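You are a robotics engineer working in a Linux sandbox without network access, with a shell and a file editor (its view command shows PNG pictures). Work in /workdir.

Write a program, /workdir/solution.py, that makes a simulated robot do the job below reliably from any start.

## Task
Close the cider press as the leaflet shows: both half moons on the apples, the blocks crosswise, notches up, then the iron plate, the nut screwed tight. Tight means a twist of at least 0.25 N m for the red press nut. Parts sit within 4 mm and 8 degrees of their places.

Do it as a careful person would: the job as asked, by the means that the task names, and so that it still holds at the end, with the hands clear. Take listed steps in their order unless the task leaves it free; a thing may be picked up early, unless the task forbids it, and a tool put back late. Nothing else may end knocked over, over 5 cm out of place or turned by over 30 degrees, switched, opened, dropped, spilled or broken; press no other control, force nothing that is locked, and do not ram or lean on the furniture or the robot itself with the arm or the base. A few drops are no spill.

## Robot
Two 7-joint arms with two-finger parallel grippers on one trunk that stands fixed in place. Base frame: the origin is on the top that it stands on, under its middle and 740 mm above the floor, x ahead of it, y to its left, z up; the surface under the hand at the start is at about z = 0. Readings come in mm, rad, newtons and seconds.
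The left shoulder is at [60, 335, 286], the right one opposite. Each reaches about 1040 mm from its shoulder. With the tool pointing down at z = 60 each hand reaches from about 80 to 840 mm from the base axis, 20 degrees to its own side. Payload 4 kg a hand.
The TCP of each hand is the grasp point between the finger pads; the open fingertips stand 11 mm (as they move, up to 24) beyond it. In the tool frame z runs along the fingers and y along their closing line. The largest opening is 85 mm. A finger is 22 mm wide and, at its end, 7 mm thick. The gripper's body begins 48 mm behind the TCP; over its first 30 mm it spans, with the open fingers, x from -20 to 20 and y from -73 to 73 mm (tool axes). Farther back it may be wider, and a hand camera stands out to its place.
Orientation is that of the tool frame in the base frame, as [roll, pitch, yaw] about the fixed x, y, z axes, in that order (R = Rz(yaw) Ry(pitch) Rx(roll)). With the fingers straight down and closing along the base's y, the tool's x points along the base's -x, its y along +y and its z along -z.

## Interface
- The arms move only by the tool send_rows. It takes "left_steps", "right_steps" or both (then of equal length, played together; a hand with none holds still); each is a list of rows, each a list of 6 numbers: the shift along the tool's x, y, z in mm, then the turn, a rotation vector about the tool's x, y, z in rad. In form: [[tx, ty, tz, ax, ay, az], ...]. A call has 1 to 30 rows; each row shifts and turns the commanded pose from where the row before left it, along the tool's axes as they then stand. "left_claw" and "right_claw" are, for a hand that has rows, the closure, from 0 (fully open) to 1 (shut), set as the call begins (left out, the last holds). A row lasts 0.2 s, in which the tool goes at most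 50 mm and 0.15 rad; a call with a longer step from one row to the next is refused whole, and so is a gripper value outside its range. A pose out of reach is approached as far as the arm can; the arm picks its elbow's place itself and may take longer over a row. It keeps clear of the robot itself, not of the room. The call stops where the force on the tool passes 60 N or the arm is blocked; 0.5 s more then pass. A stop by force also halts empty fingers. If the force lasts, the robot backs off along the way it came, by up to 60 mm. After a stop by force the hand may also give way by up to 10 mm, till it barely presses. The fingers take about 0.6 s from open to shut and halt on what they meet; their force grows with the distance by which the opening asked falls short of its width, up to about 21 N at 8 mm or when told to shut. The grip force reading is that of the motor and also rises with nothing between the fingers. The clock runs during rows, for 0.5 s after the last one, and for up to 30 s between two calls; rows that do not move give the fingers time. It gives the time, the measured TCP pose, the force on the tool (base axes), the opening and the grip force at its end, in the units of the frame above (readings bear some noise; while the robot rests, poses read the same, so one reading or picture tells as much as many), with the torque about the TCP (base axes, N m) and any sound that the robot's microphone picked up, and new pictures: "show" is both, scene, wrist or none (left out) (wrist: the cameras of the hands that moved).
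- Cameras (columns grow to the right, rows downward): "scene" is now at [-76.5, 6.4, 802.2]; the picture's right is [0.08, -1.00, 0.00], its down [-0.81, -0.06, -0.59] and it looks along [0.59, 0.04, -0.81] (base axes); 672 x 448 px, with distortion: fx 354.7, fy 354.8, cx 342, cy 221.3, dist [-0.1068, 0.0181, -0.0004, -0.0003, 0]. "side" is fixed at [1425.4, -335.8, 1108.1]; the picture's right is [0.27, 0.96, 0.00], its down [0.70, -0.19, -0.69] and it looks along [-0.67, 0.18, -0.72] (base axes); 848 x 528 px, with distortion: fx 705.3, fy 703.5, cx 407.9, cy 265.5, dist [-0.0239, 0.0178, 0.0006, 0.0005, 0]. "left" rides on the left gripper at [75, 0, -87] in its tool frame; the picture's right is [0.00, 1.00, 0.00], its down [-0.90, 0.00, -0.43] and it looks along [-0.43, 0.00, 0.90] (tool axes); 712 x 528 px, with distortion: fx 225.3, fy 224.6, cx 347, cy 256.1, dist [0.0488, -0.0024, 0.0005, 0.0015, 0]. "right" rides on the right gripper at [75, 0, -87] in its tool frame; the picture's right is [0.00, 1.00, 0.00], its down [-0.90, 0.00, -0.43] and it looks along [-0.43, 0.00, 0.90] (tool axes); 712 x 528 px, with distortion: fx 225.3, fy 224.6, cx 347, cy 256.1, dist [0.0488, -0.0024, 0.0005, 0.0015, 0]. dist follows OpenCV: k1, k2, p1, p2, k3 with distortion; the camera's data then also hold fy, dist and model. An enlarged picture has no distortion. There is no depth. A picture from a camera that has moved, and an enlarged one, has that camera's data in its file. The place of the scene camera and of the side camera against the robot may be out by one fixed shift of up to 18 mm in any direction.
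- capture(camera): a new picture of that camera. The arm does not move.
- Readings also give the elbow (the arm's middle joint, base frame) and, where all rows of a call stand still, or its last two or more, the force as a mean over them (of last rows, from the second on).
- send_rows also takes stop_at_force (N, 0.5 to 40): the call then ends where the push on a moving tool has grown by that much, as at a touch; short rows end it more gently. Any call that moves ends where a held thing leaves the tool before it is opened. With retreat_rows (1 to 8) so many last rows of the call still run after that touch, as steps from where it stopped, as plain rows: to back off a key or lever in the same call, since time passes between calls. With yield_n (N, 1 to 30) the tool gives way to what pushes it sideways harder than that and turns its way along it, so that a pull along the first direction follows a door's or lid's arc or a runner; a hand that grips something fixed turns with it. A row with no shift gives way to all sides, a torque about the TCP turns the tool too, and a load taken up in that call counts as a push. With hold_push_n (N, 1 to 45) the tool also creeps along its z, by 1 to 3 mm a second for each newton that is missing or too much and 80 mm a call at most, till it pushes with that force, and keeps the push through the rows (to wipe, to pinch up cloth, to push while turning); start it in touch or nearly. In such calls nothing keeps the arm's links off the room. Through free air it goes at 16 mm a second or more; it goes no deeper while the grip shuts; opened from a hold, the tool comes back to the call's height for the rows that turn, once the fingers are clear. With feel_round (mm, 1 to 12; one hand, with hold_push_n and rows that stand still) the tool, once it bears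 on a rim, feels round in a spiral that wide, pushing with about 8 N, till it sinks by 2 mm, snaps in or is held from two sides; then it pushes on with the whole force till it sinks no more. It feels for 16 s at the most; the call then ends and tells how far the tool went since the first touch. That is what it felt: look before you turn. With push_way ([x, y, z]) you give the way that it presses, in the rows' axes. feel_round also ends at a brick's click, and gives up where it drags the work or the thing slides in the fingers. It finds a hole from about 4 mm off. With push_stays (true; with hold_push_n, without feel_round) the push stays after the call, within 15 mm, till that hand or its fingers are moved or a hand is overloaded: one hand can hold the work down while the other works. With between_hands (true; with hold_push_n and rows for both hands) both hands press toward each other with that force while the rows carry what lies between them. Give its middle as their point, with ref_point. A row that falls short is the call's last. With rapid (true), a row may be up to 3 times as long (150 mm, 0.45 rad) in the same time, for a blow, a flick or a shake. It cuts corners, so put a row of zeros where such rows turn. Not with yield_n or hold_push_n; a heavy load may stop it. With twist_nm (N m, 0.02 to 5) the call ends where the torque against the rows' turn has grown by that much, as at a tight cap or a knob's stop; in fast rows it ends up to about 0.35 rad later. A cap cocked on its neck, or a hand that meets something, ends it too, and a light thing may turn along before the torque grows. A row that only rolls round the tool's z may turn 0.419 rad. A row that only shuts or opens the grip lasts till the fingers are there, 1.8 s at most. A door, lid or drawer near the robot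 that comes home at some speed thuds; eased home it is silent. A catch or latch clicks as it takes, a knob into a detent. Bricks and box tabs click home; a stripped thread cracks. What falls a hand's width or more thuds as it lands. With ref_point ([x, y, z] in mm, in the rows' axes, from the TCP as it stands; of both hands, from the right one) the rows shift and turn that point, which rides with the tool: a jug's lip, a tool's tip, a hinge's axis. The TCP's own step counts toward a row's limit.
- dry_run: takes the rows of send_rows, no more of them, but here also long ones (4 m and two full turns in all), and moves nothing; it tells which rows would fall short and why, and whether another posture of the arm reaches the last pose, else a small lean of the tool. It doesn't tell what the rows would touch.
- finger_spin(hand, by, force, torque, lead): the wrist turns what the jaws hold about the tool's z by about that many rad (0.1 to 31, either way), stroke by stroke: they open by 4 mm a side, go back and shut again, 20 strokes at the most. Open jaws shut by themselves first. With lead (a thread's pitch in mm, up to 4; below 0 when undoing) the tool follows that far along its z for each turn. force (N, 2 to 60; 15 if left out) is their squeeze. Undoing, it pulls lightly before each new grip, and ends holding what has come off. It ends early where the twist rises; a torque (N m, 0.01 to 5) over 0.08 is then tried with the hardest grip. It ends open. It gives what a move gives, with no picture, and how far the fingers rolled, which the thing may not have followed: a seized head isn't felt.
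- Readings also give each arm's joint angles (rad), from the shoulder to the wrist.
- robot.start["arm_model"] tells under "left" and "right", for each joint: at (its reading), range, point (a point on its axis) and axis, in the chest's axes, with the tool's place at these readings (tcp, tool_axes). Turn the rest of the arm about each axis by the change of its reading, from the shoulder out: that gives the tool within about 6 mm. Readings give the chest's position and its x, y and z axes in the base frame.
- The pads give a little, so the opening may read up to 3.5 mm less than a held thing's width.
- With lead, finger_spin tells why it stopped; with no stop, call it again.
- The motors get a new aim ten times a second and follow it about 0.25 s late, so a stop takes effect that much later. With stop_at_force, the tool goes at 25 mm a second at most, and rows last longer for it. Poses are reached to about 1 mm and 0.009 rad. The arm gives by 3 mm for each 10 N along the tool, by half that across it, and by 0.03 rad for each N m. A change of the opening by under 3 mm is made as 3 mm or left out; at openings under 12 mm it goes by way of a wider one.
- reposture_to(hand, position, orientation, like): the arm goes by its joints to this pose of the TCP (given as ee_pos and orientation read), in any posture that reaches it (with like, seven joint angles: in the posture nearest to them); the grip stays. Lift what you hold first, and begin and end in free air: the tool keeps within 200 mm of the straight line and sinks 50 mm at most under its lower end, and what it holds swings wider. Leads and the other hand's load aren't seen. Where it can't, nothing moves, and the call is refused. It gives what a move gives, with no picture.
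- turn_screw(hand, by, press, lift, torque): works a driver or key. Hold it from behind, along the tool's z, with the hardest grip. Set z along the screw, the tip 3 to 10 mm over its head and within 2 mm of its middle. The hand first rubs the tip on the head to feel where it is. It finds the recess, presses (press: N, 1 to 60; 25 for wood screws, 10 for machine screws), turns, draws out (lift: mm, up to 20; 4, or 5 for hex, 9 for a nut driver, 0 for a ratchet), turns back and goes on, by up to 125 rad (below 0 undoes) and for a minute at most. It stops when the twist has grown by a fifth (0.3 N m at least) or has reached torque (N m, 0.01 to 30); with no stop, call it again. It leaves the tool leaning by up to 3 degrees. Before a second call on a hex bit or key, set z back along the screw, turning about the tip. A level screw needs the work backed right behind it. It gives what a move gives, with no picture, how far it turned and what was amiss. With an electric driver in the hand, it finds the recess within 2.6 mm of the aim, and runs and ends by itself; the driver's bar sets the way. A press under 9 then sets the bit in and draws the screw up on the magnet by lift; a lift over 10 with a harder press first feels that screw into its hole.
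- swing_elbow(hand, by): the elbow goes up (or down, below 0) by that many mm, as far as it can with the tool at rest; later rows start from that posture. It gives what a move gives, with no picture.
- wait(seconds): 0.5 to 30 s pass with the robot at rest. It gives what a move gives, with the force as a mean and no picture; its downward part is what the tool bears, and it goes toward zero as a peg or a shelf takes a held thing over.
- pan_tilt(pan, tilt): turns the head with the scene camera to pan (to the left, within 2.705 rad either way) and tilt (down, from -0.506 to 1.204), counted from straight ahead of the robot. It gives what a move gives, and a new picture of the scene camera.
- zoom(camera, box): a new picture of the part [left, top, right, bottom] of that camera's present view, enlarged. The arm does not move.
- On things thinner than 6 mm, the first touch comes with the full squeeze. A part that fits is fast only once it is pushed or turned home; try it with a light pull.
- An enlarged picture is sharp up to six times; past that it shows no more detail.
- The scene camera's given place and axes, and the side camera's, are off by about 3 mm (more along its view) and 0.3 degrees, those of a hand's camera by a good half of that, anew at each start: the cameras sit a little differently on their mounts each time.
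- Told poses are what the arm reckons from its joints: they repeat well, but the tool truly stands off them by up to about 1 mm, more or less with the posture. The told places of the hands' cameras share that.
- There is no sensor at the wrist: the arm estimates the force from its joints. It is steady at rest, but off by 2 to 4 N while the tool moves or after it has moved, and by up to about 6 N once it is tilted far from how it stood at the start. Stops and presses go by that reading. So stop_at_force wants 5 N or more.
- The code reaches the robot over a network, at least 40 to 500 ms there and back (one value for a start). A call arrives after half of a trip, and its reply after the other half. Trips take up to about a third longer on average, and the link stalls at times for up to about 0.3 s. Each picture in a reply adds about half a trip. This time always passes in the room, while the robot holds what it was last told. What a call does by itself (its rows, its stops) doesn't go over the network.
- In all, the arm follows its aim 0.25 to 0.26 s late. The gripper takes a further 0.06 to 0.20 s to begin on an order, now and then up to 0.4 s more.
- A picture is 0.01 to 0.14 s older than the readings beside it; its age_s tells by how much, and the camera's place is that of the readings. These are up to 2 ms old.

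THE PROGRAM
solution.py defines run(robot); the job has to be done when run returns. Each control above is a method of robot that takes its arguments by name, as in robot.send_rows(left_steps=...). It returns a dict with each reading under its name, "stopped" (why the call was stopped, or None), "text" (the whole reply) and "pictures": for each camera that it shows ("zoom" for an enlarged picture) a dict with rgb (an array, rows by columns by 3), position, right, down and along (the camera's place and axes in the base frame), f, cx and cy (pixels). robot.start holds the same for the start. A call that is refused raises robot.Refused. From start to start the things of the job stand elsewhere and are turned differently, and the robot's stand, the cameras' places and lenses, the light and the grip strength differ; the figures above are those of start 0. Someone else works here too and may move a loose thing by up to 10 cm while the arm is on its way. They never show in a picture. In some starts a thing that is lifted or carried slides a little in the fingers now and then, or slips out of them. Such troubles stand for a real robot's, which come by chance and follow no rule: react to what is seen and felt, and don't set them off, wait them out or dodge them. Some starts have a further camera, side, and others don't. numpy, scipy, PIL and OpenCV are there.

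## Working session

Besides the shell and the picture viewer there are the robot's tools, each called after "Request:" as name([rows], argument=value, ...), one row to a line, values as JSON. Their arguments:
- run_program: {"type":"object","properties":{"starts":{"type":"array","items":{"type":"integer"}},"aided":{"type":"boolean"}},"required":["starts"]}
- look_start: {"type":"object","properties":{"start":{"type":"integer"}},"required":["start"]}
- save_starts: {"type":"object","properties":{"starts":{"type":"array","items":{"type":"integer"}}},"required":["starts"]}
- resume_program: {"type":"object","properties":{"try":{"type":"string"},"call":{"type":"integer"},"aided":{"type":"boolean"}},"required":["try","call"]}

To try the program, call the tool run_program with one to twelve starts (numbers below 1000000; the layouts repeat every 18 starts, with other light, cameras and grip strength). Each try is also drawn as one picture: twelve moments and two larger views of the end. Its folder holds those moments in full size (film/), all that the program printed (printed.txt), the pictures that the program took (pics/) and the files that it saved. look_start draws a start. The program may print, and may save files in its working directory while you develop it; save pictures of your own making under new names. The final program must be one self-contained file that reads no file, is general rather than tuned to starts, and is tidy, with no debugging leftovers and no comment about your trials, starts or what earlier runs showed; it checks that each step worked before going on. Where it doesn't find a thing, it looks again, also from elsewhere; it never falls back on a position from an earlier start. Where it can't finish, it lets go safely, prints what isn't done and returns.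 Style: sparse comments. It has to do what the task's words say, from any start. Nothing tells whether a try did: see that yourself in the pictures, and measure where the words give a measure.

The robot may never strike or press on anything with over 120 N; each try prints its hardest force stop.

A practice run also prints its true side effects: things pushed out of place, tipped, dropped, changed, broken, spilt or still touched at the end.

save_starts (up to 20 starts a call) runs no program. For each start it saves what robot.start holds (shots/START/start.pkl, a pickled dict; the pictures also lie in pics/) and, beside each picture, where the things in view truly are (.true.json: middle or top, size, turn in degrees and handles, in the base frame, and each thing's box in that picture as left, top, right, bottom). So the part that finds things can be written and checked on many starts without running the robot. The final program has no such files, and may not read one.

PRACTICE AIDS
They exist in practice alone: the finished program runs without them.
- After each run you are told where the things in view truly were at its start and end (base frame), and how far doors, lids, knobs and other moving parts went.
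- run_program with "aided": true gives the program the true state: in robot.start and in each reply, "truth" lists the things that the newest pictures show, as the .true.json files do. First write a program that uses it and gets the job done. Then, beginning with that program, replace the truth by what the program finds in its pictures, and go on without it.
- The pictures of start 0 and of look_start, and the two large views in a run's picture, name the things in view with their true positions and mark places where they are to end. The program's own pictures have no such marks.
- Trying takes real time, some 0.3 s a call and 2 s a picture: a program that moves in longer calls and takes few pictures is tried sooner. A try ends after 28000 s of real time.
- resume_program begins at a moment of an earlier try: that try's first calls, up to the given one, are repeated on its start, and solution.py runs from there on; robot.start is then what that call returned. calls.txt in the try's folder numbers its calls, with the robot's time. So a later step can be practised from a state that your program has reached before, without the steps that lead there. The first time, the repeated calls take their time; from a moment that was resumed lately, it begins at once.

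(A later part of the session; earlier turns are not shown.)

```bash
cd /workdir && cat src/h_job.py
```

```text
# ---------------------------------------------------------------- the job

class Job(Bench):
    """The handling of the parts."""

    TWIST = 0.5

    def __init__(self, robot):
        super().__init__(robot)
        self.tight = False

    def inspect_hold(self, arm, view):
        """Take the grip to be as the picture shows it."""
        part, tool, grip = self.held, arm.tool, arm.grip
        pads = tool @ shift(z=fingertip(grip.width) - 6)
        seen = Fit(part.where)
        for swings, slides in (((0,), (0,)), (range(-16, 17, 8), (-6, 0, 6)), (range(-72, 73, 12), (-8, 0, 8))):
            if seen.share < 0.48 and arm.holds(grip):
                starts = (pads @ shift(x, 0, z) @ turn("y", swing) @ inv(pads) @ tool @ inv(grip.tool)
                          for swing in swings for x in slides for z in slides)
                seen = surest([seen, *(fit(part.shape, start, [view], (4, 1.5, 4, 2, 6, 2), (3.5, 2.5, 1.5, 1),
                                           self.bodies(part), tool[:3, :3]) for start in starts)])
        log('  hold', seen.share, inv(tool) @ seen.where @ grip.tool, 'gap', arm.gap); shot(view, [(part.shape, seen.where)], 'hold')
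        if seen.share < 0.35:
            raise Trouble(f"the {part.kind} does not sit in the fingers as expected")
        part.where = seen.where
        arm.grip = Grip(part.kind, inv(seen.where) @ tool, grip.width)

    def look_at_hold(self, arm):
        self.inspect_hold(arm, arm.picture(apply(arm.tool @ inv(arm.grip.tool), self.held.shape.middle), 80))

    def take(self, plan):
        arm, part, grip = plan.arm, plan.part, plan.grip
        self.use(arm)
        arm.travel(part.where @ grip.tool @ shift(z=-BACK), self.room(), plan.opening)
        for back in (BACK, NEAR):
            self.locate(arm, part)
            cost, opening = self.planner().taking(arm, part, part.where, grip)
            if not np.isfinite(cost):
                raise Changed
            tool = part.where @ grip.tool
            if arm.straight(tool @ shift(z=-back), gap=opening) or arm.settle(tool @ shift(z=-NEAR)):
                raise Trouble("the hand met something on its way")
        stopped = arm.straight(tool, 5, stop_at_force=10)
        log('  at', stopped, inv(tool) @ arm.tool, arm.read('contact_force'))
        if not stopped:
            arm.set_gap(0)
        log('  shut', arm.gap, arm.read('grip_force'), arm.read('contact_force'))
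        if stopped or not arm.holds(grip):
            arm.set_gap(opening)
            arm.straight(arm.tool @ shift(z=-BACK))
            raise Trouble(f"the fingers did not get the {part.kind}")
        arm.grip, self.held = grip, part
        self.lift(arm)
        self.look_at_hold(arm)

    def lift(self, arm):
        """Raise the held part, off the spindle if it is on it."""
        part = self.held
        where = arm.tool @ inv(arm.grip.tool)
        threaded = part.kind in ("plate", "nut") and np.hypot(*(where - self.press)[:2, 3]) < 12
        rise = SPINDLE_TOP + 14 - where[2, 3] if threaded else 40
        if arm.straight(shift(z=max(rise, 0)) @ arm.tool, 10, **({"stop_at_force": 20} if threaded else {})):
            raise Trouble(f"the {part.kind} did not come up")

    def lower(self, arm, target, high):
        """From the pose `high` of the held part, ease it down onto the target and let go."""
        part = self.held
        cost, drop = self.planner().leaving(arm, part, target, arm.grip)
        if not np.isfinite(cost):
            raise Trouble(f"the {part.kind} has slid too far in the fingers")
        goal = shift(z=drop) @ target @ arm.grip.tool
        stopped = arm.settle(high @ arm.grip.tool) or arm.straight(goal, 4, stop_at_force=8)
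        log('  down', drop, stopped, inv(goal) @ arm.tool, arm.read('contact_force'))
        if not arm.holds(arm.grip):
            raise Trouble(f"the {part.kind} slipped out")
        if stopped and arm.tool[2, 3] > goal[2, 3] + 3:
            arm.straight(high @ arm.grip.tool)
            raise Trouble(f"the {part.kind} met something on its way down")
        self.let_go(arm)
        part.where = target

    def let_go(self, arm):
        arm.set_gap(arm.grip.width + 8)
        arm.grip = self.held = None
        back = arm.tool @ shift(z=-25)
        clear = shift(z=45) @ back
        arm.play(between(arm.tool, back, 8, 0.1) + between(back, clear, 15, 0.1) + [clear])

    def lay_down(self, arm, target):
        high = shift(z=35) @ target
        arm.travel(high @ arm.grip.tool, self.room())
        with contextlib.suppress(Trouble):
            self.look_at_hold(arm)
        self.lower(arm, target, high)

    def fitted(self, seat):
        """A block's seat in the base frame, moved to where the parts under it leave room."""
        seat = self.press @ seat
        below = self.stack[2 * (len(self.stack) // 2 - 1):][:2]
        marks = [apply(inv(seat) @ p.where, [(x, 30 * (p.kind == "moon"), 0) for x in (-26, 26)]) for p in below]
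        a, b = (m[np.abs(m[:, 1]).argmin()] for m in marks)
        slope = (b[1] - a[1]) / (b[0] - a[0])
        return seat @ shift(y=a[1] - slope * a[0]) @ turn("z", np.degrees(slope))

    def set_on_press(self, arm, seat):
        """Put the held part on a seat, which is given in the frame of the press."""
        part = self.held

        def poses():
            target = self.fitted(seat) if part.kind == "block" else self.press @ seat
            top = shift(z=SPINDLE_TOP + 14 - apply(target, part.shape.skin)[:, 2].min()) @ target
            if part.kind in ("plate", "nut"):
                return target, top, [top]
            high = shift(z=32) @ target
            outward = shift(*10 * unit((apply(target, part.shape.middle) - self.press[:3, 3]) * (1, 1, 0)))
            return target, high, [outward @ top, outward @ high]

        for k in range(len(poses()[2])):
            station = poses()[2][k]
            arm.travel(station @ arm.grip.tool, self.room())
            view = arm.picture([apply(station, part.shape.middle), apply(self.press, RIM * UP)], 85)
            self.inspect_hold(arm, view)
            self.anchor(view)
        self.lower(arm, *poses()[:2])

    def confirm(self, arm, part):
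        """Measure the part just put on the press; it joins the stack if it lies on its seat."""
        view = arm.picture([part.middle, apply(self.press, RIM * UP)], 85)
        self.anchor(view)
        seen = fit(part.shape, part.where, [view], (2, 2, 1.5, 1.5, 1.5, 3), (3, 2, 1.5, 1), self.bodies(part))
        if seen.share < 0.5:
            seen = surest([seen, recognise(part.kind, [part.where], [view], self.bodies(part), 3)])
        log('  PLACED', seen.share, inv(part.where) @ seen.where); shot(view, [(part.shape, seen.where), (SHAPES['press'], self.press)], 'placed')
        if seen.share < 0.35:
            self.lost_at = part.middle
            raise Trouble(f"the {part.kind} does not lie where it was put")
        part.where = seen.where
        self.admit()
        if part not in self.stack:
            raise Trouble(f"the {part.kind} lies beside its seat")

    def next_transfer(self, kind, seats):
        """The transfer that brings the job on, and whether it ends on a seat."""
        planner = self.planner()
        strays = [p for p in self.loose if self.on_press(p)]
        parts = strays or [p for p in self.loose if p.kind == kind]
        if not parts:
            raise Trouble(f"a {kind} is missing")
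        free = [p for p in parts if p.kind == kind and not planner.covered(p)]
        if free and len(strays) < 2:
            plan = planner.choose(free, [self.press @ seat for seat in seats], self.board)
            if plan is not None:
                return plan
        around = [p for p in self.loose if p not in parts and any(np.linalg.norm(p.middle - q.middle) < 120 for q in parts)]
        for part in sorted(strays or around, key=lambda p: -p.middle[2]):
            for rests in planner.asides(part, self.board) if not planner.covered(part) else ():
                plan = planner.transfer([(part, part.where)], rests)
                if plan is not None:
                    return plan, False
        raise Trouble(f"no grip brings a {kind} to its place")

    def move_part(self, kind, seats):
        """Bring one part nearer to its seat."""
        plan, direct = self.next_transfer(kind, seats)
        seat = inv(self.press) @ plan.target
        log(plan.part.kind.upper(), plan.arm.name, direct, 'cost', plan.cost, 'area', plan.grip.area, plan.part.middle, 'tilt %.0f lean %.0f/%.0f' % (tilt(plan.part.where), off_plumb(plan.part.where @ plan.grip.tool), off_plumb(plan.target @ plan.grip.tool)))
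        self.failures.append((plan.arm, plan.part.where @ plan.grip.tool))
        self.take(plan)
        if direct:
            self.set_on_press(plan.arm, seat)
            self.confirm(plan.arm, plan.part)
        else:
            self.lay_down(plan.arm, plan.target)
        self.failures.pop()

    # -- the nut

    @staticmethod
    def wrench(arm, nut):
        """The strain, the tool pose and the angle of the arm's next stroke on the nut."""
        for head in heading(nut.where) - 28 + np.array([0, 180]):
            tool = shift(*nut.where[:3, 3] + (7 + fingertip(36)) * UP) @ tool_down(head)
            start, strain = arm.posture(tool)
            if start is not None:
                stroke = 90 - np.degrees(start[6] * arm.chain.sign[6])
                if 45 < stroke < 250:
                    return strain, tool, min(stroke, 200)
        return np.inf, None, 0

    def measure_nut(self, arm, nut):
        view = arm.picture(nut.middle, 65)
        seen = surest(fit(nut.shape, nut.where @ turn("z", spin), [view], (2, 2, 2, 1, 1, 8), others=self.bodies(nut))
                      for spin in range(-90, 90, 12))
        log('  nut', seen.share, inv(self.press) @ seen.where)
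        if seen.share < 0.35:
            shot(view, [(nut.shape, seen.where)], 'nonut')
            raise Trouble("the nut is not where it was")
        nut.where = shift(*seen.where[:3, 3]) @ turn("z", heading(seen.where))

    def tighten(self):
        """Screw the nut down, stroke by stroke, until it holds the twist asked."""
        plate, nut = self.stack[-2:]
        arm = min(self.arms, key=lambda a: self.wrench(a, nut)[0] + a.parked + self.planner().doubt(a, self.press))
        self.failures.append((arm, self.press))
        self.use(arm)
        idle = []
        for _ in range(24):
            for measured in (False, True):
                _, tool, stroke = self.wrench(arm, nut)
                if tool is None:
                    raise Trouble("the hand can't be set on the nut")
                if not measured or apart(arm.tool, tool)[1] > 10:
                    arm.travel(shift(z=42) @ tool, self.room(), 52)
                if not measured:
                    self.measure_nut(arm, nut)
            if arm.settle(shift(z=24) @ tool) or arm.straight(tool, 5, stop_at_force=10):
                arm.straight(shift(z=42) @ tool)
                raise Trouble("the fingers did not get round the nut")
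            arm.rest()
            idle.append((arm.read("contact_force")[2], arm.read("wrist_torque")[2]))
            arm.set_gap(0)
            before, (push, twist) = heading(arm.tool), np.mean(idle[-4:], axis=0)
            stopped = arm.roll(stroke, hold_push_n=float(np.clip(6 + push, 2, 12)), twist_nm=self.TWIST)
            play = nut.where[2, 3] - plate.skin[:, 2].max()
            log('  stroke', stroke, stopped, 'play', play, idle[-1], arm.read('wrist_torque'), arm.read('contact_force'), arm.gap, arm.joints)
            tight = bool(stopped) and play < 3.5 and self.holds_twist(arm, twist)
            nut.where = nut.where @ turn("z", heading(arm.tool) - before)
            arm.set_gap(52)
            arm.straight(shift(z=42) @ arm.tool, 11)
            if tight:
                self.measure_nut(arm, nut)
                self.tight = nut.where[2, 3] - plate.skin[:, 2].max() < 2.5
                return
        raise Trouble("the nut does not come tight")

    def holds_twist(self, arm, idle):
        """Turn on by small steps until the twist, read at rest, shows the nut to be tight."""
        twists = []
        for _ in range(20):
            arm.roll(1.5)
            arm.rest()
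            twists.append(arm.read("wrist_torque")[2] - idle)
            log('  twist', twists[-1], idle)
            if len(twists) > 1 and np.mean(twists[-2:]) > self.TWIST:
                return True
        return False

    # -- the whole

    def free_hands(self):
        """Put down what is held; note where a part has slipped out."""
        for arm in (arm for arm in self.arms if arm.grip is not None):
            part, planner = self.held, self.planner()
            for rests in planner.asides(part, self.board) if arm.holds(arm.grip) else ():
                costs = [planner.leaving(arm, part, rest, arm.grip)[0] + off_plumb(rest @ arm.grip.tool) / 20
                         + planner.doubt(arm, rest @ arm.grip.tool) for rest in rests]
                if np.isfinite(min(costs)):
                    rest = rests[np.argmin(costs)]
                    self.failures.append((arm, rest @ arm.grip.tool))
                    self.lay_down(arm, rest)
                    self.failures.pop()
                    break
            else:
                if arm.holds(arm.grip):
                    self.set_down_anyhow(arm)
                else:
                    self.lost_at = arm.tool[:3, 3]
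                    log('LOST', part.kind, apply(inv(self.press), self.lost_at))
                    self.loose.remove(part)
                    arm.grip = self.held = None

    def set_down_anyhow(self, arm):
        """Lower the held part as it is until it touches, over the board if the arm gets there."""
        part = self.held
        for spot in self.planner().spots(part, self.board):
            points = apply(arm.tool, arm.skin())
            way = spot - apply(arm.tool @ inv(arm.grip.tool), part.shape.middle)
            way[2] = spot[2] + 40 - points[:, 2].min()
            with contextlib.suppress(Trouble):
                arm.travel(shift(*way) @ arm.tool, self.room())
                break
        arm.straight(shift(z=-apply(arm.tool, arm.skin())[:, 2].min()) @ arm.tool, 5, stop_at_force=8)
        part.where = arm.tool @ inv(arm.grip.tool)
        self.lost_at = part.middle
        self.let_go(arm)

    def look_round(self):
        if self.press is None:
            for arm in self.arms:
                arm.unwind()
            for arm in self.arms:
                self.park(arm)
        self.find_press()
        self.survey()

    def work(self):
        """Go on until the nut is tight or nothing helps any more."""
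        known, best, idle_steps = False, 0, 0
        while not self.tight and idle_steps < 14:
            try:
                self.free_hands()
                if not known:
                    self.look_round()
                    known = True
                seats = self.open_seats()
                if seats is None:
                    self.tighten()
                else:
                    self.move_part(*seats)
            except Changed:
                log('CHANGED')
                self.admit()
            except (Trouble, self.arms[0].robot.Refused) as trouble:
                log('TROUBLE', trouble)
                print(f"Looking again: {trouble}")
                known = False
            idle_steps = 0 if len(self.stack) > best else idle_steps + 1
            best = max(best, len(self.stack))

    def withdraw(self):
        """Let go of what is held and take the hands away."""
        for arm in sorted(self.arms, key=lambda a: a.parked):
            for _ in range(3):
                with contextlib.suppress(Trouble, arm.robot.Refused):
                    if arm.grip is not None:
                        self.set_down_anyhow(arm)
                    self.park(arm)
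                    break
                arm.straight(shift(z=40) @ arm.tool, stop_at_force=15)


def run(robot):
    job = Job(robot)
    log('START', _watch(job))
    try:
        job.work()
    finally:
        job.withdraw()
    log('END', job.tight, len(job.stack))
    if job.tight:
        print("The press is closed and its nut is tight.")
    else:
        left = [f"{count} {kind}" for kind, count in job.wanted().items() if count]
        print("Not done:", *([f"still to be put on: {', '.join(left)};"] if left else []), "the nut is not tight.")
```

```bash
cd /workdir && cat src/c_vision.py src/d_motion.py
```

```text
# ---------------------------------------------------------------- seeing

def camera_pose(picture):
    return pose(np.array([picture[k] for k in ("right", "down", "along")]).T, picture["position"])


def lens_matrix(picture):
    return np.array([[picture["f"], 0, picture["cx"]], [0, picture.get("fy", picture["f"]), picture["cy"]], UP])


class View:
    """A picture without distortion, with its camera's pose and what hides things in it."""

    def __init__(self, picture, camera=None, screens=()):
        self.camera = camera_pose(picture) if camera is None else camera
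        lens = lens_matrix(picture)
        self.focal, self.centre = np.diag(lens)[:2], lens[:2, 2]
        self.screens = list(screens)
        rgb = picture["rgb"]
        if "dist" in picture:
            rgb = cv2.undistort(rgb, lens, np.array(picture["dist"], float))
        self.rgb = rgb
        self.size = np.array(rgb.shape[1::-1])
        r, g, b = cv2.split(np.log(cv2.GaussianBlur(rgb.astype(np.float32), (0, 0), 0.9) + 14))
        self.tone = cv2.merge([0.4 * r + 0.45 * g + 0.15 * b, 2.2 * (r - g), 0.9 * (g - b)])

    @property
    def eye(self):
        return self.camera[:3, 3]

    def project(self, points):
        local = (points - self.eye) @ self.camera[:3, :3]
        return local[..., :2] / np.maximum(local[..., 2:], 1.0) * self.focal + self.centre

    def ground(self, pixels, z):
        """Where the rays through these pixels come down to the height z."""
        flat = (np.asarray(pixels, float) - self.centre) / self.focal
        rays = np.concatenate([flat, np.ones_like(flat[..., :1])], -1) @ self.camera[:3, :3].T
        return self.eye + rays * (z - self.eye[2]) / np.minimum(rays[..., 2:], -1e-3)

    def scale(self, point):
        """Pixels for each mm at a point."""
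        return self.focal[0] / max((point - self.eye) @ self.camera[:3, 2], 1.0)

    def sees(self, points, others=()):
        pixels = self.project(points)
        seen = ((pixels > 4) & (pixels < self.size - 5)).all(1)
        for shape, where in (*self.screens, *others):
            back = inv(where)
            seen[seen] = ~shape.hides(apply(back, points[seen]), apply(back, self.eye), 1.0)
        return seen

    def edges(self, shape, where, others=()):
        """The edge points of a shape that show, in its own frame, and their directions."""
        eye = apply(inv(where), self.eye)
        points, tangents = shape.edges(eye)
        across = np.linalg.norm(np.cross(tangents, unit(points - eye)), axis=1) > 0.25
        shown = across & ~shape.hides(points, eye) & self.sees(apply(where, points), others)
        return points[shown], tangents[shown]

    def normals(self, points, tangents):
        pixels = self.project(points)
        along = unit(self.project(points + tangents) - pixels)
        return pixels, np.stack([-along[..., 1], along[..., 0]], -1)

    def steps(self, pixels, normals, reach):
        """Offsets across each edge, and how sharp a step in tone the picture has at them."""
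        pitch = max(0.5, reach / 14)
        offsets = np.arange(-17, 18) * pitch
        along = normals[:, None, None, ::-1] * (1, -1) * np.linspace(-2, 2, 5)[:, None] * max(1, pitch)
        grid = pixels[:, None, None] + normals[:, None, None] * offsets[:, None, None] + along
        grid = grid.reshape(len(pixels), -1, 2).astype(np.float32)
        tone = cv2.remap(self.tone, grid, None, cv2.INTER_LINEAR, borderMode=cv2.BORDER_REPLICATE)
        tone = tone.reshape(len(pixels), len(offsets), 5, 3).mean(2)
        return offsets[2:-2], np.linalg.norm(tone[:, 4:] + tone[:, 3:-1] - tone[:, 1:-3] - tone[:, :-4], axis=2) / 2


class Match:
    """The steps in tone that one picture has near the edges of a shape."""

    def __init__(self, view, shape, where, reach, others=()):
        self.view = view
        self.local, tangents = view.edges(shape, where, others)
        self.count = len(self.local)
        if not self.count:
            return
        points = apply(where, self.local)
        self.pixels, self.normals = view.normals(points, tangents @ where[:3, :3].T)
        self.scale = view.scale(points.mean(0))
        offsets, step = view.steps(self.pixels, self.normals, reach * self.scale)
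        before, here, after = step[:, :-2], step[:, 1:-1], step[:, 2:]
        peak = (here > before) & (here >= after)
        top = 0.5 * (before - after) / np.minimum(before - 2 * here + after, -1e-6)
        self.offsets = (offsets[1:-1] + np.where(peak, top, 0) * (offsets[1] - offsets[0])) / self.scale
        self.strength = peak * here ** 2 / (here ** 2 + 0.06 ** 2 + 0.15 * step.max(1, keepdims=True) ** 2)

    def moved(self, where):
        """How far each edge point has gone across its edge at another pose, in mm."""
        return ((self.view.project(apply(where, self.local)) - self.pixels) * self.normals).sum(1) / self.scale

    def misses(self, where, width):
        """For each edge point the way to the step that suits it best, and how much that counts."""
        miss = self.offsets - self.moved(where)[:, None]
        weight = self.strength / (1 + (miss / width) ** 2) ** 2
        best = np.arange(self.count), weight.argmax(1)
        return miss[best], weight[best]

    def slopes(self, where):
        base = self.moved(where)
        steps = np.diag([0.1, 0.1, 0.1, 0.002, 0.002, 0.002])
        return np.stack([(self.moved(nudged(where, s)) - base) / s.sum() for s in steps], 1)


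class Fit:
    """A fitted pose. share: how much of the edges was found, in the direction with the least;
    evidence: the edge points found less those missed."""

    def __init__(self, where, matches=()):
        self.where, self.share, self.evidence = where, 0.0, -np.inf
        if matches:
            weights = np.concatenate([m.misses(where, max(0.8, 1.5 / m.scale))[1] for m in matches])
            normals = np.vstack([m.normals for m in matches])
            spread = np.linalg.solve(normals.T @ normals + np.eye(2), normals.T * weights @ normals)
            self.share, self.evidence = np.linalg.eigvals(spread).real.min(), (weights - 0.3).sum()


def surest(fits):
    return max(fits, key=lambda f: f.evidence)


def fit(shape, start, views, play, reaches=(5, 3, 1.5, 1), others=(), axes=np.eye(3)):
    """Fit a shape's edges to pictures. play: how far the pose may be off, in mm and degrees
    along and about the axes."""
    basis = np.kron(np.eye(2), axes) * np.r_[play[:3], np.radians(play[3:])]
    where, gone = start, np.zeros(6)
    for reach in reaches:
        matches = [m for m in (Match(v, shape, where, reach, others) for v in views) if m.count]
        if sum(m.count for m in matches) < 25:
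            return Fit(where)
        slopes = np.vstack([m.slopes(where) for m in matches]) @ basis
        for width in np.array([0.9, 0.6, 0.45, 0.35, 0.3]) * reach:
            miss, weight = map(np.concatenate, zip(*(m.misses(where, width) for m in matches)))
            trust = slopes.T * weight / (20 * width ** 2)
            step = np.linalg.solve(trust @ slopes + np.eye(6), trust @ miss - gone)
            where, gone = nudged(where, basis @ step), gone + step
    return Fit(where, matches)


# ---------------------------------------------------------------- moving

def wedge_shape():
    """The room behind the board that is left to the leaflet."""
    s = Shape()
    s.solid(np.vstack([box((-620, 60), (130, 520), (0,)), box((-620, 60), (260, 520), (275,))]), 0)
    return s


def board_shape():
    s = Shape()
    s.solid(np.vstack([level(BOARD, -20), level(BOARD, BOARD_TOP)]), 0)
    return s


def unknown_shape():
    """The room that the things of the job may take up before they have been found."""
    s = Shape()
    s.solid(box((150, 1200), (-900, 900), (0, 275)), 0)
    return s


SHAPES.update(leaflet=wedge_shape(), board=board_shape(), unknown=unknown_shape())


def hand(gap):
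    return hand_shape(int(round(gap)))


class Room:
    """The solids that a move has to keep clear of."""

    FAR = 30.0

    def __init__(self, bodies):
        self.solids = []
        for shape, where in bodies:
            for planes, corners in shape.hulls:
                normals, corners = planes[:, :3] @ where[:3, :3].T, apply(where, corners)
                self.solids.append((normals.T, planes[:, 3] - normals @ where[:3, 3],
                                    corners.min(0), corners.max(0)))

    def clearance(self, points, radius=0.0):
        """The least distance of the points from the table and the solids, at most FAR."""
        least = min(self.FAR + radius, points[:, 2].min())
        low, high = points.min(0), points.max(0)
        for normals, offsets, a, b in self.solids:
            pad = max(least, 0)
            if (low < b + pad).all() and (high > a - pad).all():
                near = points[points[:, 2] < b[2] + pad]
                near = near[((near > a - pad) & (near < b + pad)).all(1)]
                if len(near):
                    least = min(least, (near @ normals + offsets).max(1).min())
        return least - radius


def between(a, b, shift_step, turn_step):
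    """Poses from a (left out) to b in steps no longer than these mm and rad."""
    step = np.r_[b[:3, 3] - a[:3, 3], rotvec(b @ inv(a))]
    n = int(max(np.linalg.norm(step[:3]) / shift_step, np.linalg.norm(step[3:]) / turn_step)) + 1
    return [nudged(a, step * k / n) for k in range(1, n + 1)]


def link_points(joints, tool):
    """Points along the arm from above the shoulder to the back of the hand."""
    line = [0.5 * (joints[1] + joints[3]), joints[3], joints[5], apply(tool, (0, 0, -215))]
    return np.vstack([np.linspace(a, b, n) for a, b, n in zip(line, line[1:], (5, 8, 4))])


class Arm:
    """One arm with its gripper and camera."""

    LINK, MARGIN = 50.0, 20.0
    CAMERA = np.array([75.0, 0.0, -88.0])

    def __init__(self, name, robot, readings):
        self.name, self.robot, self.readings = name, robot, readings
        chest = pose(np.array(readings["chest axes"]).T, readings["chest position"])
        self.chain = Chain(readings["arm_model"][name], chest)
        self.side = np.sign(self.chain.shoulder[1])
        self.camera_offset = np.zeros(3)
        self.other = None
        self.grip = None
        self.parked = self.calibrated = False

    def call(self, control, **arguments):
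        reply = getattr(self.robot, control)(**arguments)
        self.readings.update(reply)
        return reply

    def read(self, what):
        return np.array(self.readings[f"{self.name}_{what}"], float)

    @property
    def tool(self):
        return pose(Rotation.from_euler("xyz", self.read("orientation")).as_matrix(), self.read("ee_pos"))

    @property
    def gap(self):
        return float(self.read("finger_gap"))

    @property
    def joints(self):
        return self.read("joint angles")

    def holds(self, grip):
        return -4.5 < self.gap - grip.width < 2.5

    def outline(self):
        return link_points(self.chain.forward(self.joints[None])[1][0], self.tool)

    # -- planning

    def posture(self, goal):
        """The most comfortable posture at a pose, and its strain; None if there is none."""
        q = self.chain.postures(goal)
        q = q[(np.abs(q[:, 2]) < 1.9) & (np.abs(q[:, 4]) < 2.2) & (q[:, 5] > 0.1)]
        if not len(q):
            return None, np.inf
        elbow = self.chain.forward(q)[1][:, 3, 2]
        slack = self.chain.slack(q * (1, 1, 1, 0, 1, 1, 1) + (0, 0, 0, 1, 0, 0, 0))
        bend = np.minimum(q[:, 3] - 0.2, self.chain.high[3] - q[:, 3])
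        strain = ((elbow.max() - elbow) / 60 + 12 * np.maximum(0.35 - slack, 0)
                  + 6 * np.maximum(0.3 - bend, 0) + 0.1 * np.abs(q[:, 2]) + 2 * np.maximum(0.15 - q[:, 1], 0))
        strain[(slack < 0.1) | (bend < 0.05) | (elbow < 330)] = np.inf
        best = strain.argmin()
        return (q[best] if np.isfinite(strain[best]) else None), strain[best]

    def skin(self, gap=None):
        """Points on the hand and on what it holds, in the tool frame."""
        points = hand(self.gap if gap is None else gap).skin
        if self.grip is None:
            return points
        return np.vstack([points, apply(inv(self.grip.tool), SHAPES[self.grip.kind].skin)])

    def spans(self, goal):
        wrist = goal[:3, 3] - self.chain.hand * goal[:3, 2]
        return 260 < np.linalg.norm(wrist - self.chain.shoulder) < self.chain.upper + self.chain.fore - 4

    def arm_clearance(self, q, room, parked=False):
        tools, joints, _ = self.chain.forward(q)
        links = np.vstack([link_points(j, t) for j, t in zip(joints, tools)])
        hands = np.vstack([apply(t, [(0, 0, -40), (30, 0, -110)]) for t in tools])
        other = np.vstack([self.other.outline(), apply(self.other.tool, [(0, 0, -40), (30, 0, -110)])])
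        bases = [(*arm.chain.shoulder[:2], z) for arm in (self, self.other) for z in (50, 150, 250, 300)]
        mast = [(-60, 0, z) for z in range(50, 900, 80)]
        ours = np.vstack([links, hands])
        theirs = np.vstack([bases, mast] if parked else [bases, mast, other])
        body = np.linalg.norm(ours[:, None] - theirs, axis=2).min() - 150
        return min(room.clearance(links, self.LINK), body)

    def passage(self, start, end, room, margin, skin):
        """Tool poses along a straight joint move; None if it isn't clear."""
        q = np.linspace(start, end, int(np.abs(end - start).max() / 0.03) + 2)
        if self.arm_clearance(q[::-3], room) < min(10, self.arm_clearance(q[[0, -1]], room) - 3):
            return None
        tools = self.chain.forward(q)[0]
        for stride in (8, 1):
            for k in range(0, len(tools), 6 * stride):
                points = np.vstack([apply(t, skin) for t in tools[k:k + 6 * stride:stride]])
                if room.clearance(points) < margin:
                    return None
        return list(tools)

    def climbs(self, tool, q, room, skin):
        """Ways from a pose up into free air, the shortest first: the tool poses and the last posture."""
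        margin = min(10, room.clearance(apply(tool, skin)) - 3)
        inward = unit((self.chain.shoulder - tool[:3, 3]) * (1, 1, 0))
        ways, poses = [], [tool]
        for k in range(18):
            if k in (0, 1, 3, 5, 8, 12, 17) and room.clearance(apply(poses[-1], skin)) > self.MARGIN:
                ways.append((list(poses), q))
            for step in (UP, UP + 0.5 * inward, 0.4 * UP + inward, UP - 0.5 * inward, -tool[:3, 2]):
                higher = shift(*20 * step) @ poses[-1]
                up, there = self.chain.follow(q[None], higher, 6)
                if there[0] and self.chain.slack(up)[0] > 0.04 and room.clearance(apply(higher, skin)) > margin:
                    q = up[0]
                    poses.append(higher)
                    break
            else:
                break
        return ways

    def route(self, goal, room, gap=None):
        """Tool poses that lead to the goal clear of everything; None if no way is found."""
        end, _ = self.posture(goal)
        if end is None:
            return None
        skin = self.skin() if gap is None else np.vstack([self.skin(), self.skin(gap)])
        ways = itertools.product(self.climbs(self.tool, self.joints, room, skin), self.climbs(goal, end, room, skin))
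        for (up, a), (down, b) in sorted(ways, key=lambda way: len(way[0][0]) + len(way[1][0])):
            across = self.passage(a, b, room, self.MARGIN, skin)
            if across is not None:
                return up + across + down[::-1]
        return None

    # -- acting

    def play(self, poses, gap=None, **options):
        """One row for each pose. Returns why the rows were stopped, if they were."""
        if gap is not None:
            options[self.name + "_claw"] = float(np.interp(gap, (0, 23.2, 33.6, 47.2, 85.2), (1, 0.73, 0.607, 0.45, 0)))
        for k in range(0, len(poses), 30):
            chunk = [self.tool, *poses[k:k + 30]]
            rows = [[*map(float, step[:3, 3]), *map(float, rotvec(step))]
                    for step in (inv(a) @ b for a, b in zip(chunk, chunk[1:]))]
            stopped = self.call("send_rows", **{self.name + "_steps": rows}, **options)["stopped"]
            if stopped:
                return stopped
            if k + 30 < len(poses):
                poses = [*poses[:k + 30], *between(self.tool, poses[k + 30], 45, 0.14), *poses[k + 31:]]
        return None

    def straight(self, goal, step=15.0, **options):
        return self.play(between(self.tool, goal, step, 0.08) + [goal], **options)

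    def settle(self, goal):
        """Go to a pose nearby and take out what the arm misses it by."""
        for _ in range(3):
            stopped = self.straight(goal)
            distance, angle = apart(self.tool, goal)
            if stopped or (distance < 0.5 and angle < 0.35):
                return stopped
        return None

    def rest(self):
        """Wait until the arm stands still."""
        for _ in range(6):
            before = self.tool
            self.call("wait", seconds=0.5)
            if apart(before, self.tool)[0] < 0.7:
                break

    def roll(self, degrees, **options):
        """Turn the tool about its z."""
        rows = int(abs(degrees) / 8) + 1
        steps = [[0, 0, 0, 0, 0, float(np.radians(degrees) / rows)]] * rows + [[0] * 6] * 2
        return self.call("send_rows", **{self.name + "_steps": steps}, **options)["stopped"]

    def set_gap(self, gap):
        self.play([self.tool] * 3, gap)

    def travel(self, goal, room, gap=None):
        path = self.route(goal, room, gap)
        if path is None:
            raise Trouble(f"the {self.name} arm finds no clear way")
        pace, swing = (38, 0.13) if self.grip is None else (28, 0.11)
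        poses = [self.tool]
        for now, ahead in zip(path, path[1:]):
            distance, angle = apart(poses[-1], ahead)
            if distance > pace or np.radians(angle) > swing:
                poses += between(poses[-1], now, 48, 0.145)
        poses += between(poses[-1], goal, pace / 2, swing / 2)
        stopped = self.play(poses[1:] + [goal], gap)
        log('    travel', self.name, len(poses), stopped, np.array(apart(self.tool, goal)), 'dq', self.joints - self.posture(goal)[0])
        if not stopped and max(apart(self.tool, goal)) > 3:
            self.rest()
            log('    lagged', np.array(apart(self.tool, goal)))
            if apart(self.tool, goal)[0] < 30:
                stopped = self.straight(goal)
        if stopped or max(apart(self.tool, goal)) > 8:
            raise Trouble(f"the {self.name} arm did not arrive: {stopped}")

    def unwind(self):
        """Bring a twisted arm back to its easy posture, high above everything."""
        q, _ = self.posture(self.tool)
        if q is not None and np.abs(q - self.joints)[:5].max() > 1.0:
            goal = shift(z=max(0, 420 - self.tool[2, 3])) @ self.tool
            q, _ = self.posture(goal)
            if q is not None and not self.straight(goal, 30):
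                try:
                    self.call("reposture_to", hand=self.name, position=goal[:3, 3].tolist(), like=q.tolist(),
                              orientation=Rotation.from_matrix(goal[:3, :3]).as_euler("xyz").tolist())
                    log('    unwound', self.name, self.joints - q)
                except self.robot.Refused as refusal:
                    print(f"The {self.name} arm keeps its posture: {refusal}")

    def picture(self, target=None, radius=None):
        """A view from the hand's camera, enlarged round the target if one is given."""
        self.rest()
        if target is None:
            picture = self.call("capture", camera=self.name)["pictures"][self.name]
        else:
            picture = self.call("zoom", camera=self.name, box=self.frame(target, radius))["pictures"]["zoom"]
        tool = self.tool
        return View(picture, tool @ shift(*self.camera_offset) @ self.lens[1], [(hand(self.gap), tool)])

    def lens(self):
        """The data of the hand's camera, and its pose on the tool."""
        picture = self.call("capture", camera=self.name)["pictures"][self.name]
        return picture, inv(self.tool) @ camera_pose(picture)

    def frame(self, target, radius):
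        """The box of the camera's picture that shows so much round the target points."""
        lens, mount = self.lens
        local = apply(inv(self.tool @ mount), np.atleast_2d(target))
        flat = unit(local)
        around = np.vstack([local + radius * unit(np.cross(flat, axis)) * side
                            for axis in np.eye(3)[:2] for side in (-1, 1)])
        around[:, 2] = np.maximum(around[:, 2], 0.4 * np.linalg.norm(around, axis=1))
        pixels = cv2.projectPoints(around, np.zeros(3), np.zeros(3), lens_matrix(lens),
                                   np.array(lens["dist"], float))[0][:, 0]
        size = np.array(lens["rgb"].shape[1::-1])
        low = np.clip(pixels.min(0), 0, size - 60)
        return [int(v) for v in (*low, *np.clip(pixels.max(0), low + 60, size))]

    def viewpoint(self, target, distance, room, leans=(0, 12, 24, 36), heads=range(-150, 151, 30)):
        """A tool pose from which the camera looks down at the target."""
        away = np.degrees(np.arctan2(*(target - self.chain.shoulder)[1::-1]))
        options = []
        for lean, toward, head in itertools.product(leans, (180, 135, 225, 90, 270, 0), heads):
            if lean or toward == 180:
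                rot = turn("z", away + toward) @ turn("y", lean) @ turn("z", -away - toward) @ tool_down(away + head)
                goal = shift(*target) @ rot @ shift(*(-self.CAMERA - distance * UP))
                options.append((lean / 10 + abs(toward - 180) / 150 + apart(goal, self.tool)[1] / 120, goal))
        best = (np.inf, None)
        for cost, goal in sorted(options, key=lambda o: o[0]):
            if cost > best[0]:
                break
            q, strain = self.posture(goal)
            if (cost + strain < best[0] and room.clearance(apply(goal, self.skin())) > 20
                    and self.arm_clearance(q[None], room, parked=True) > 15):
                best = (cost + strain, goal)
        return best[1]
```

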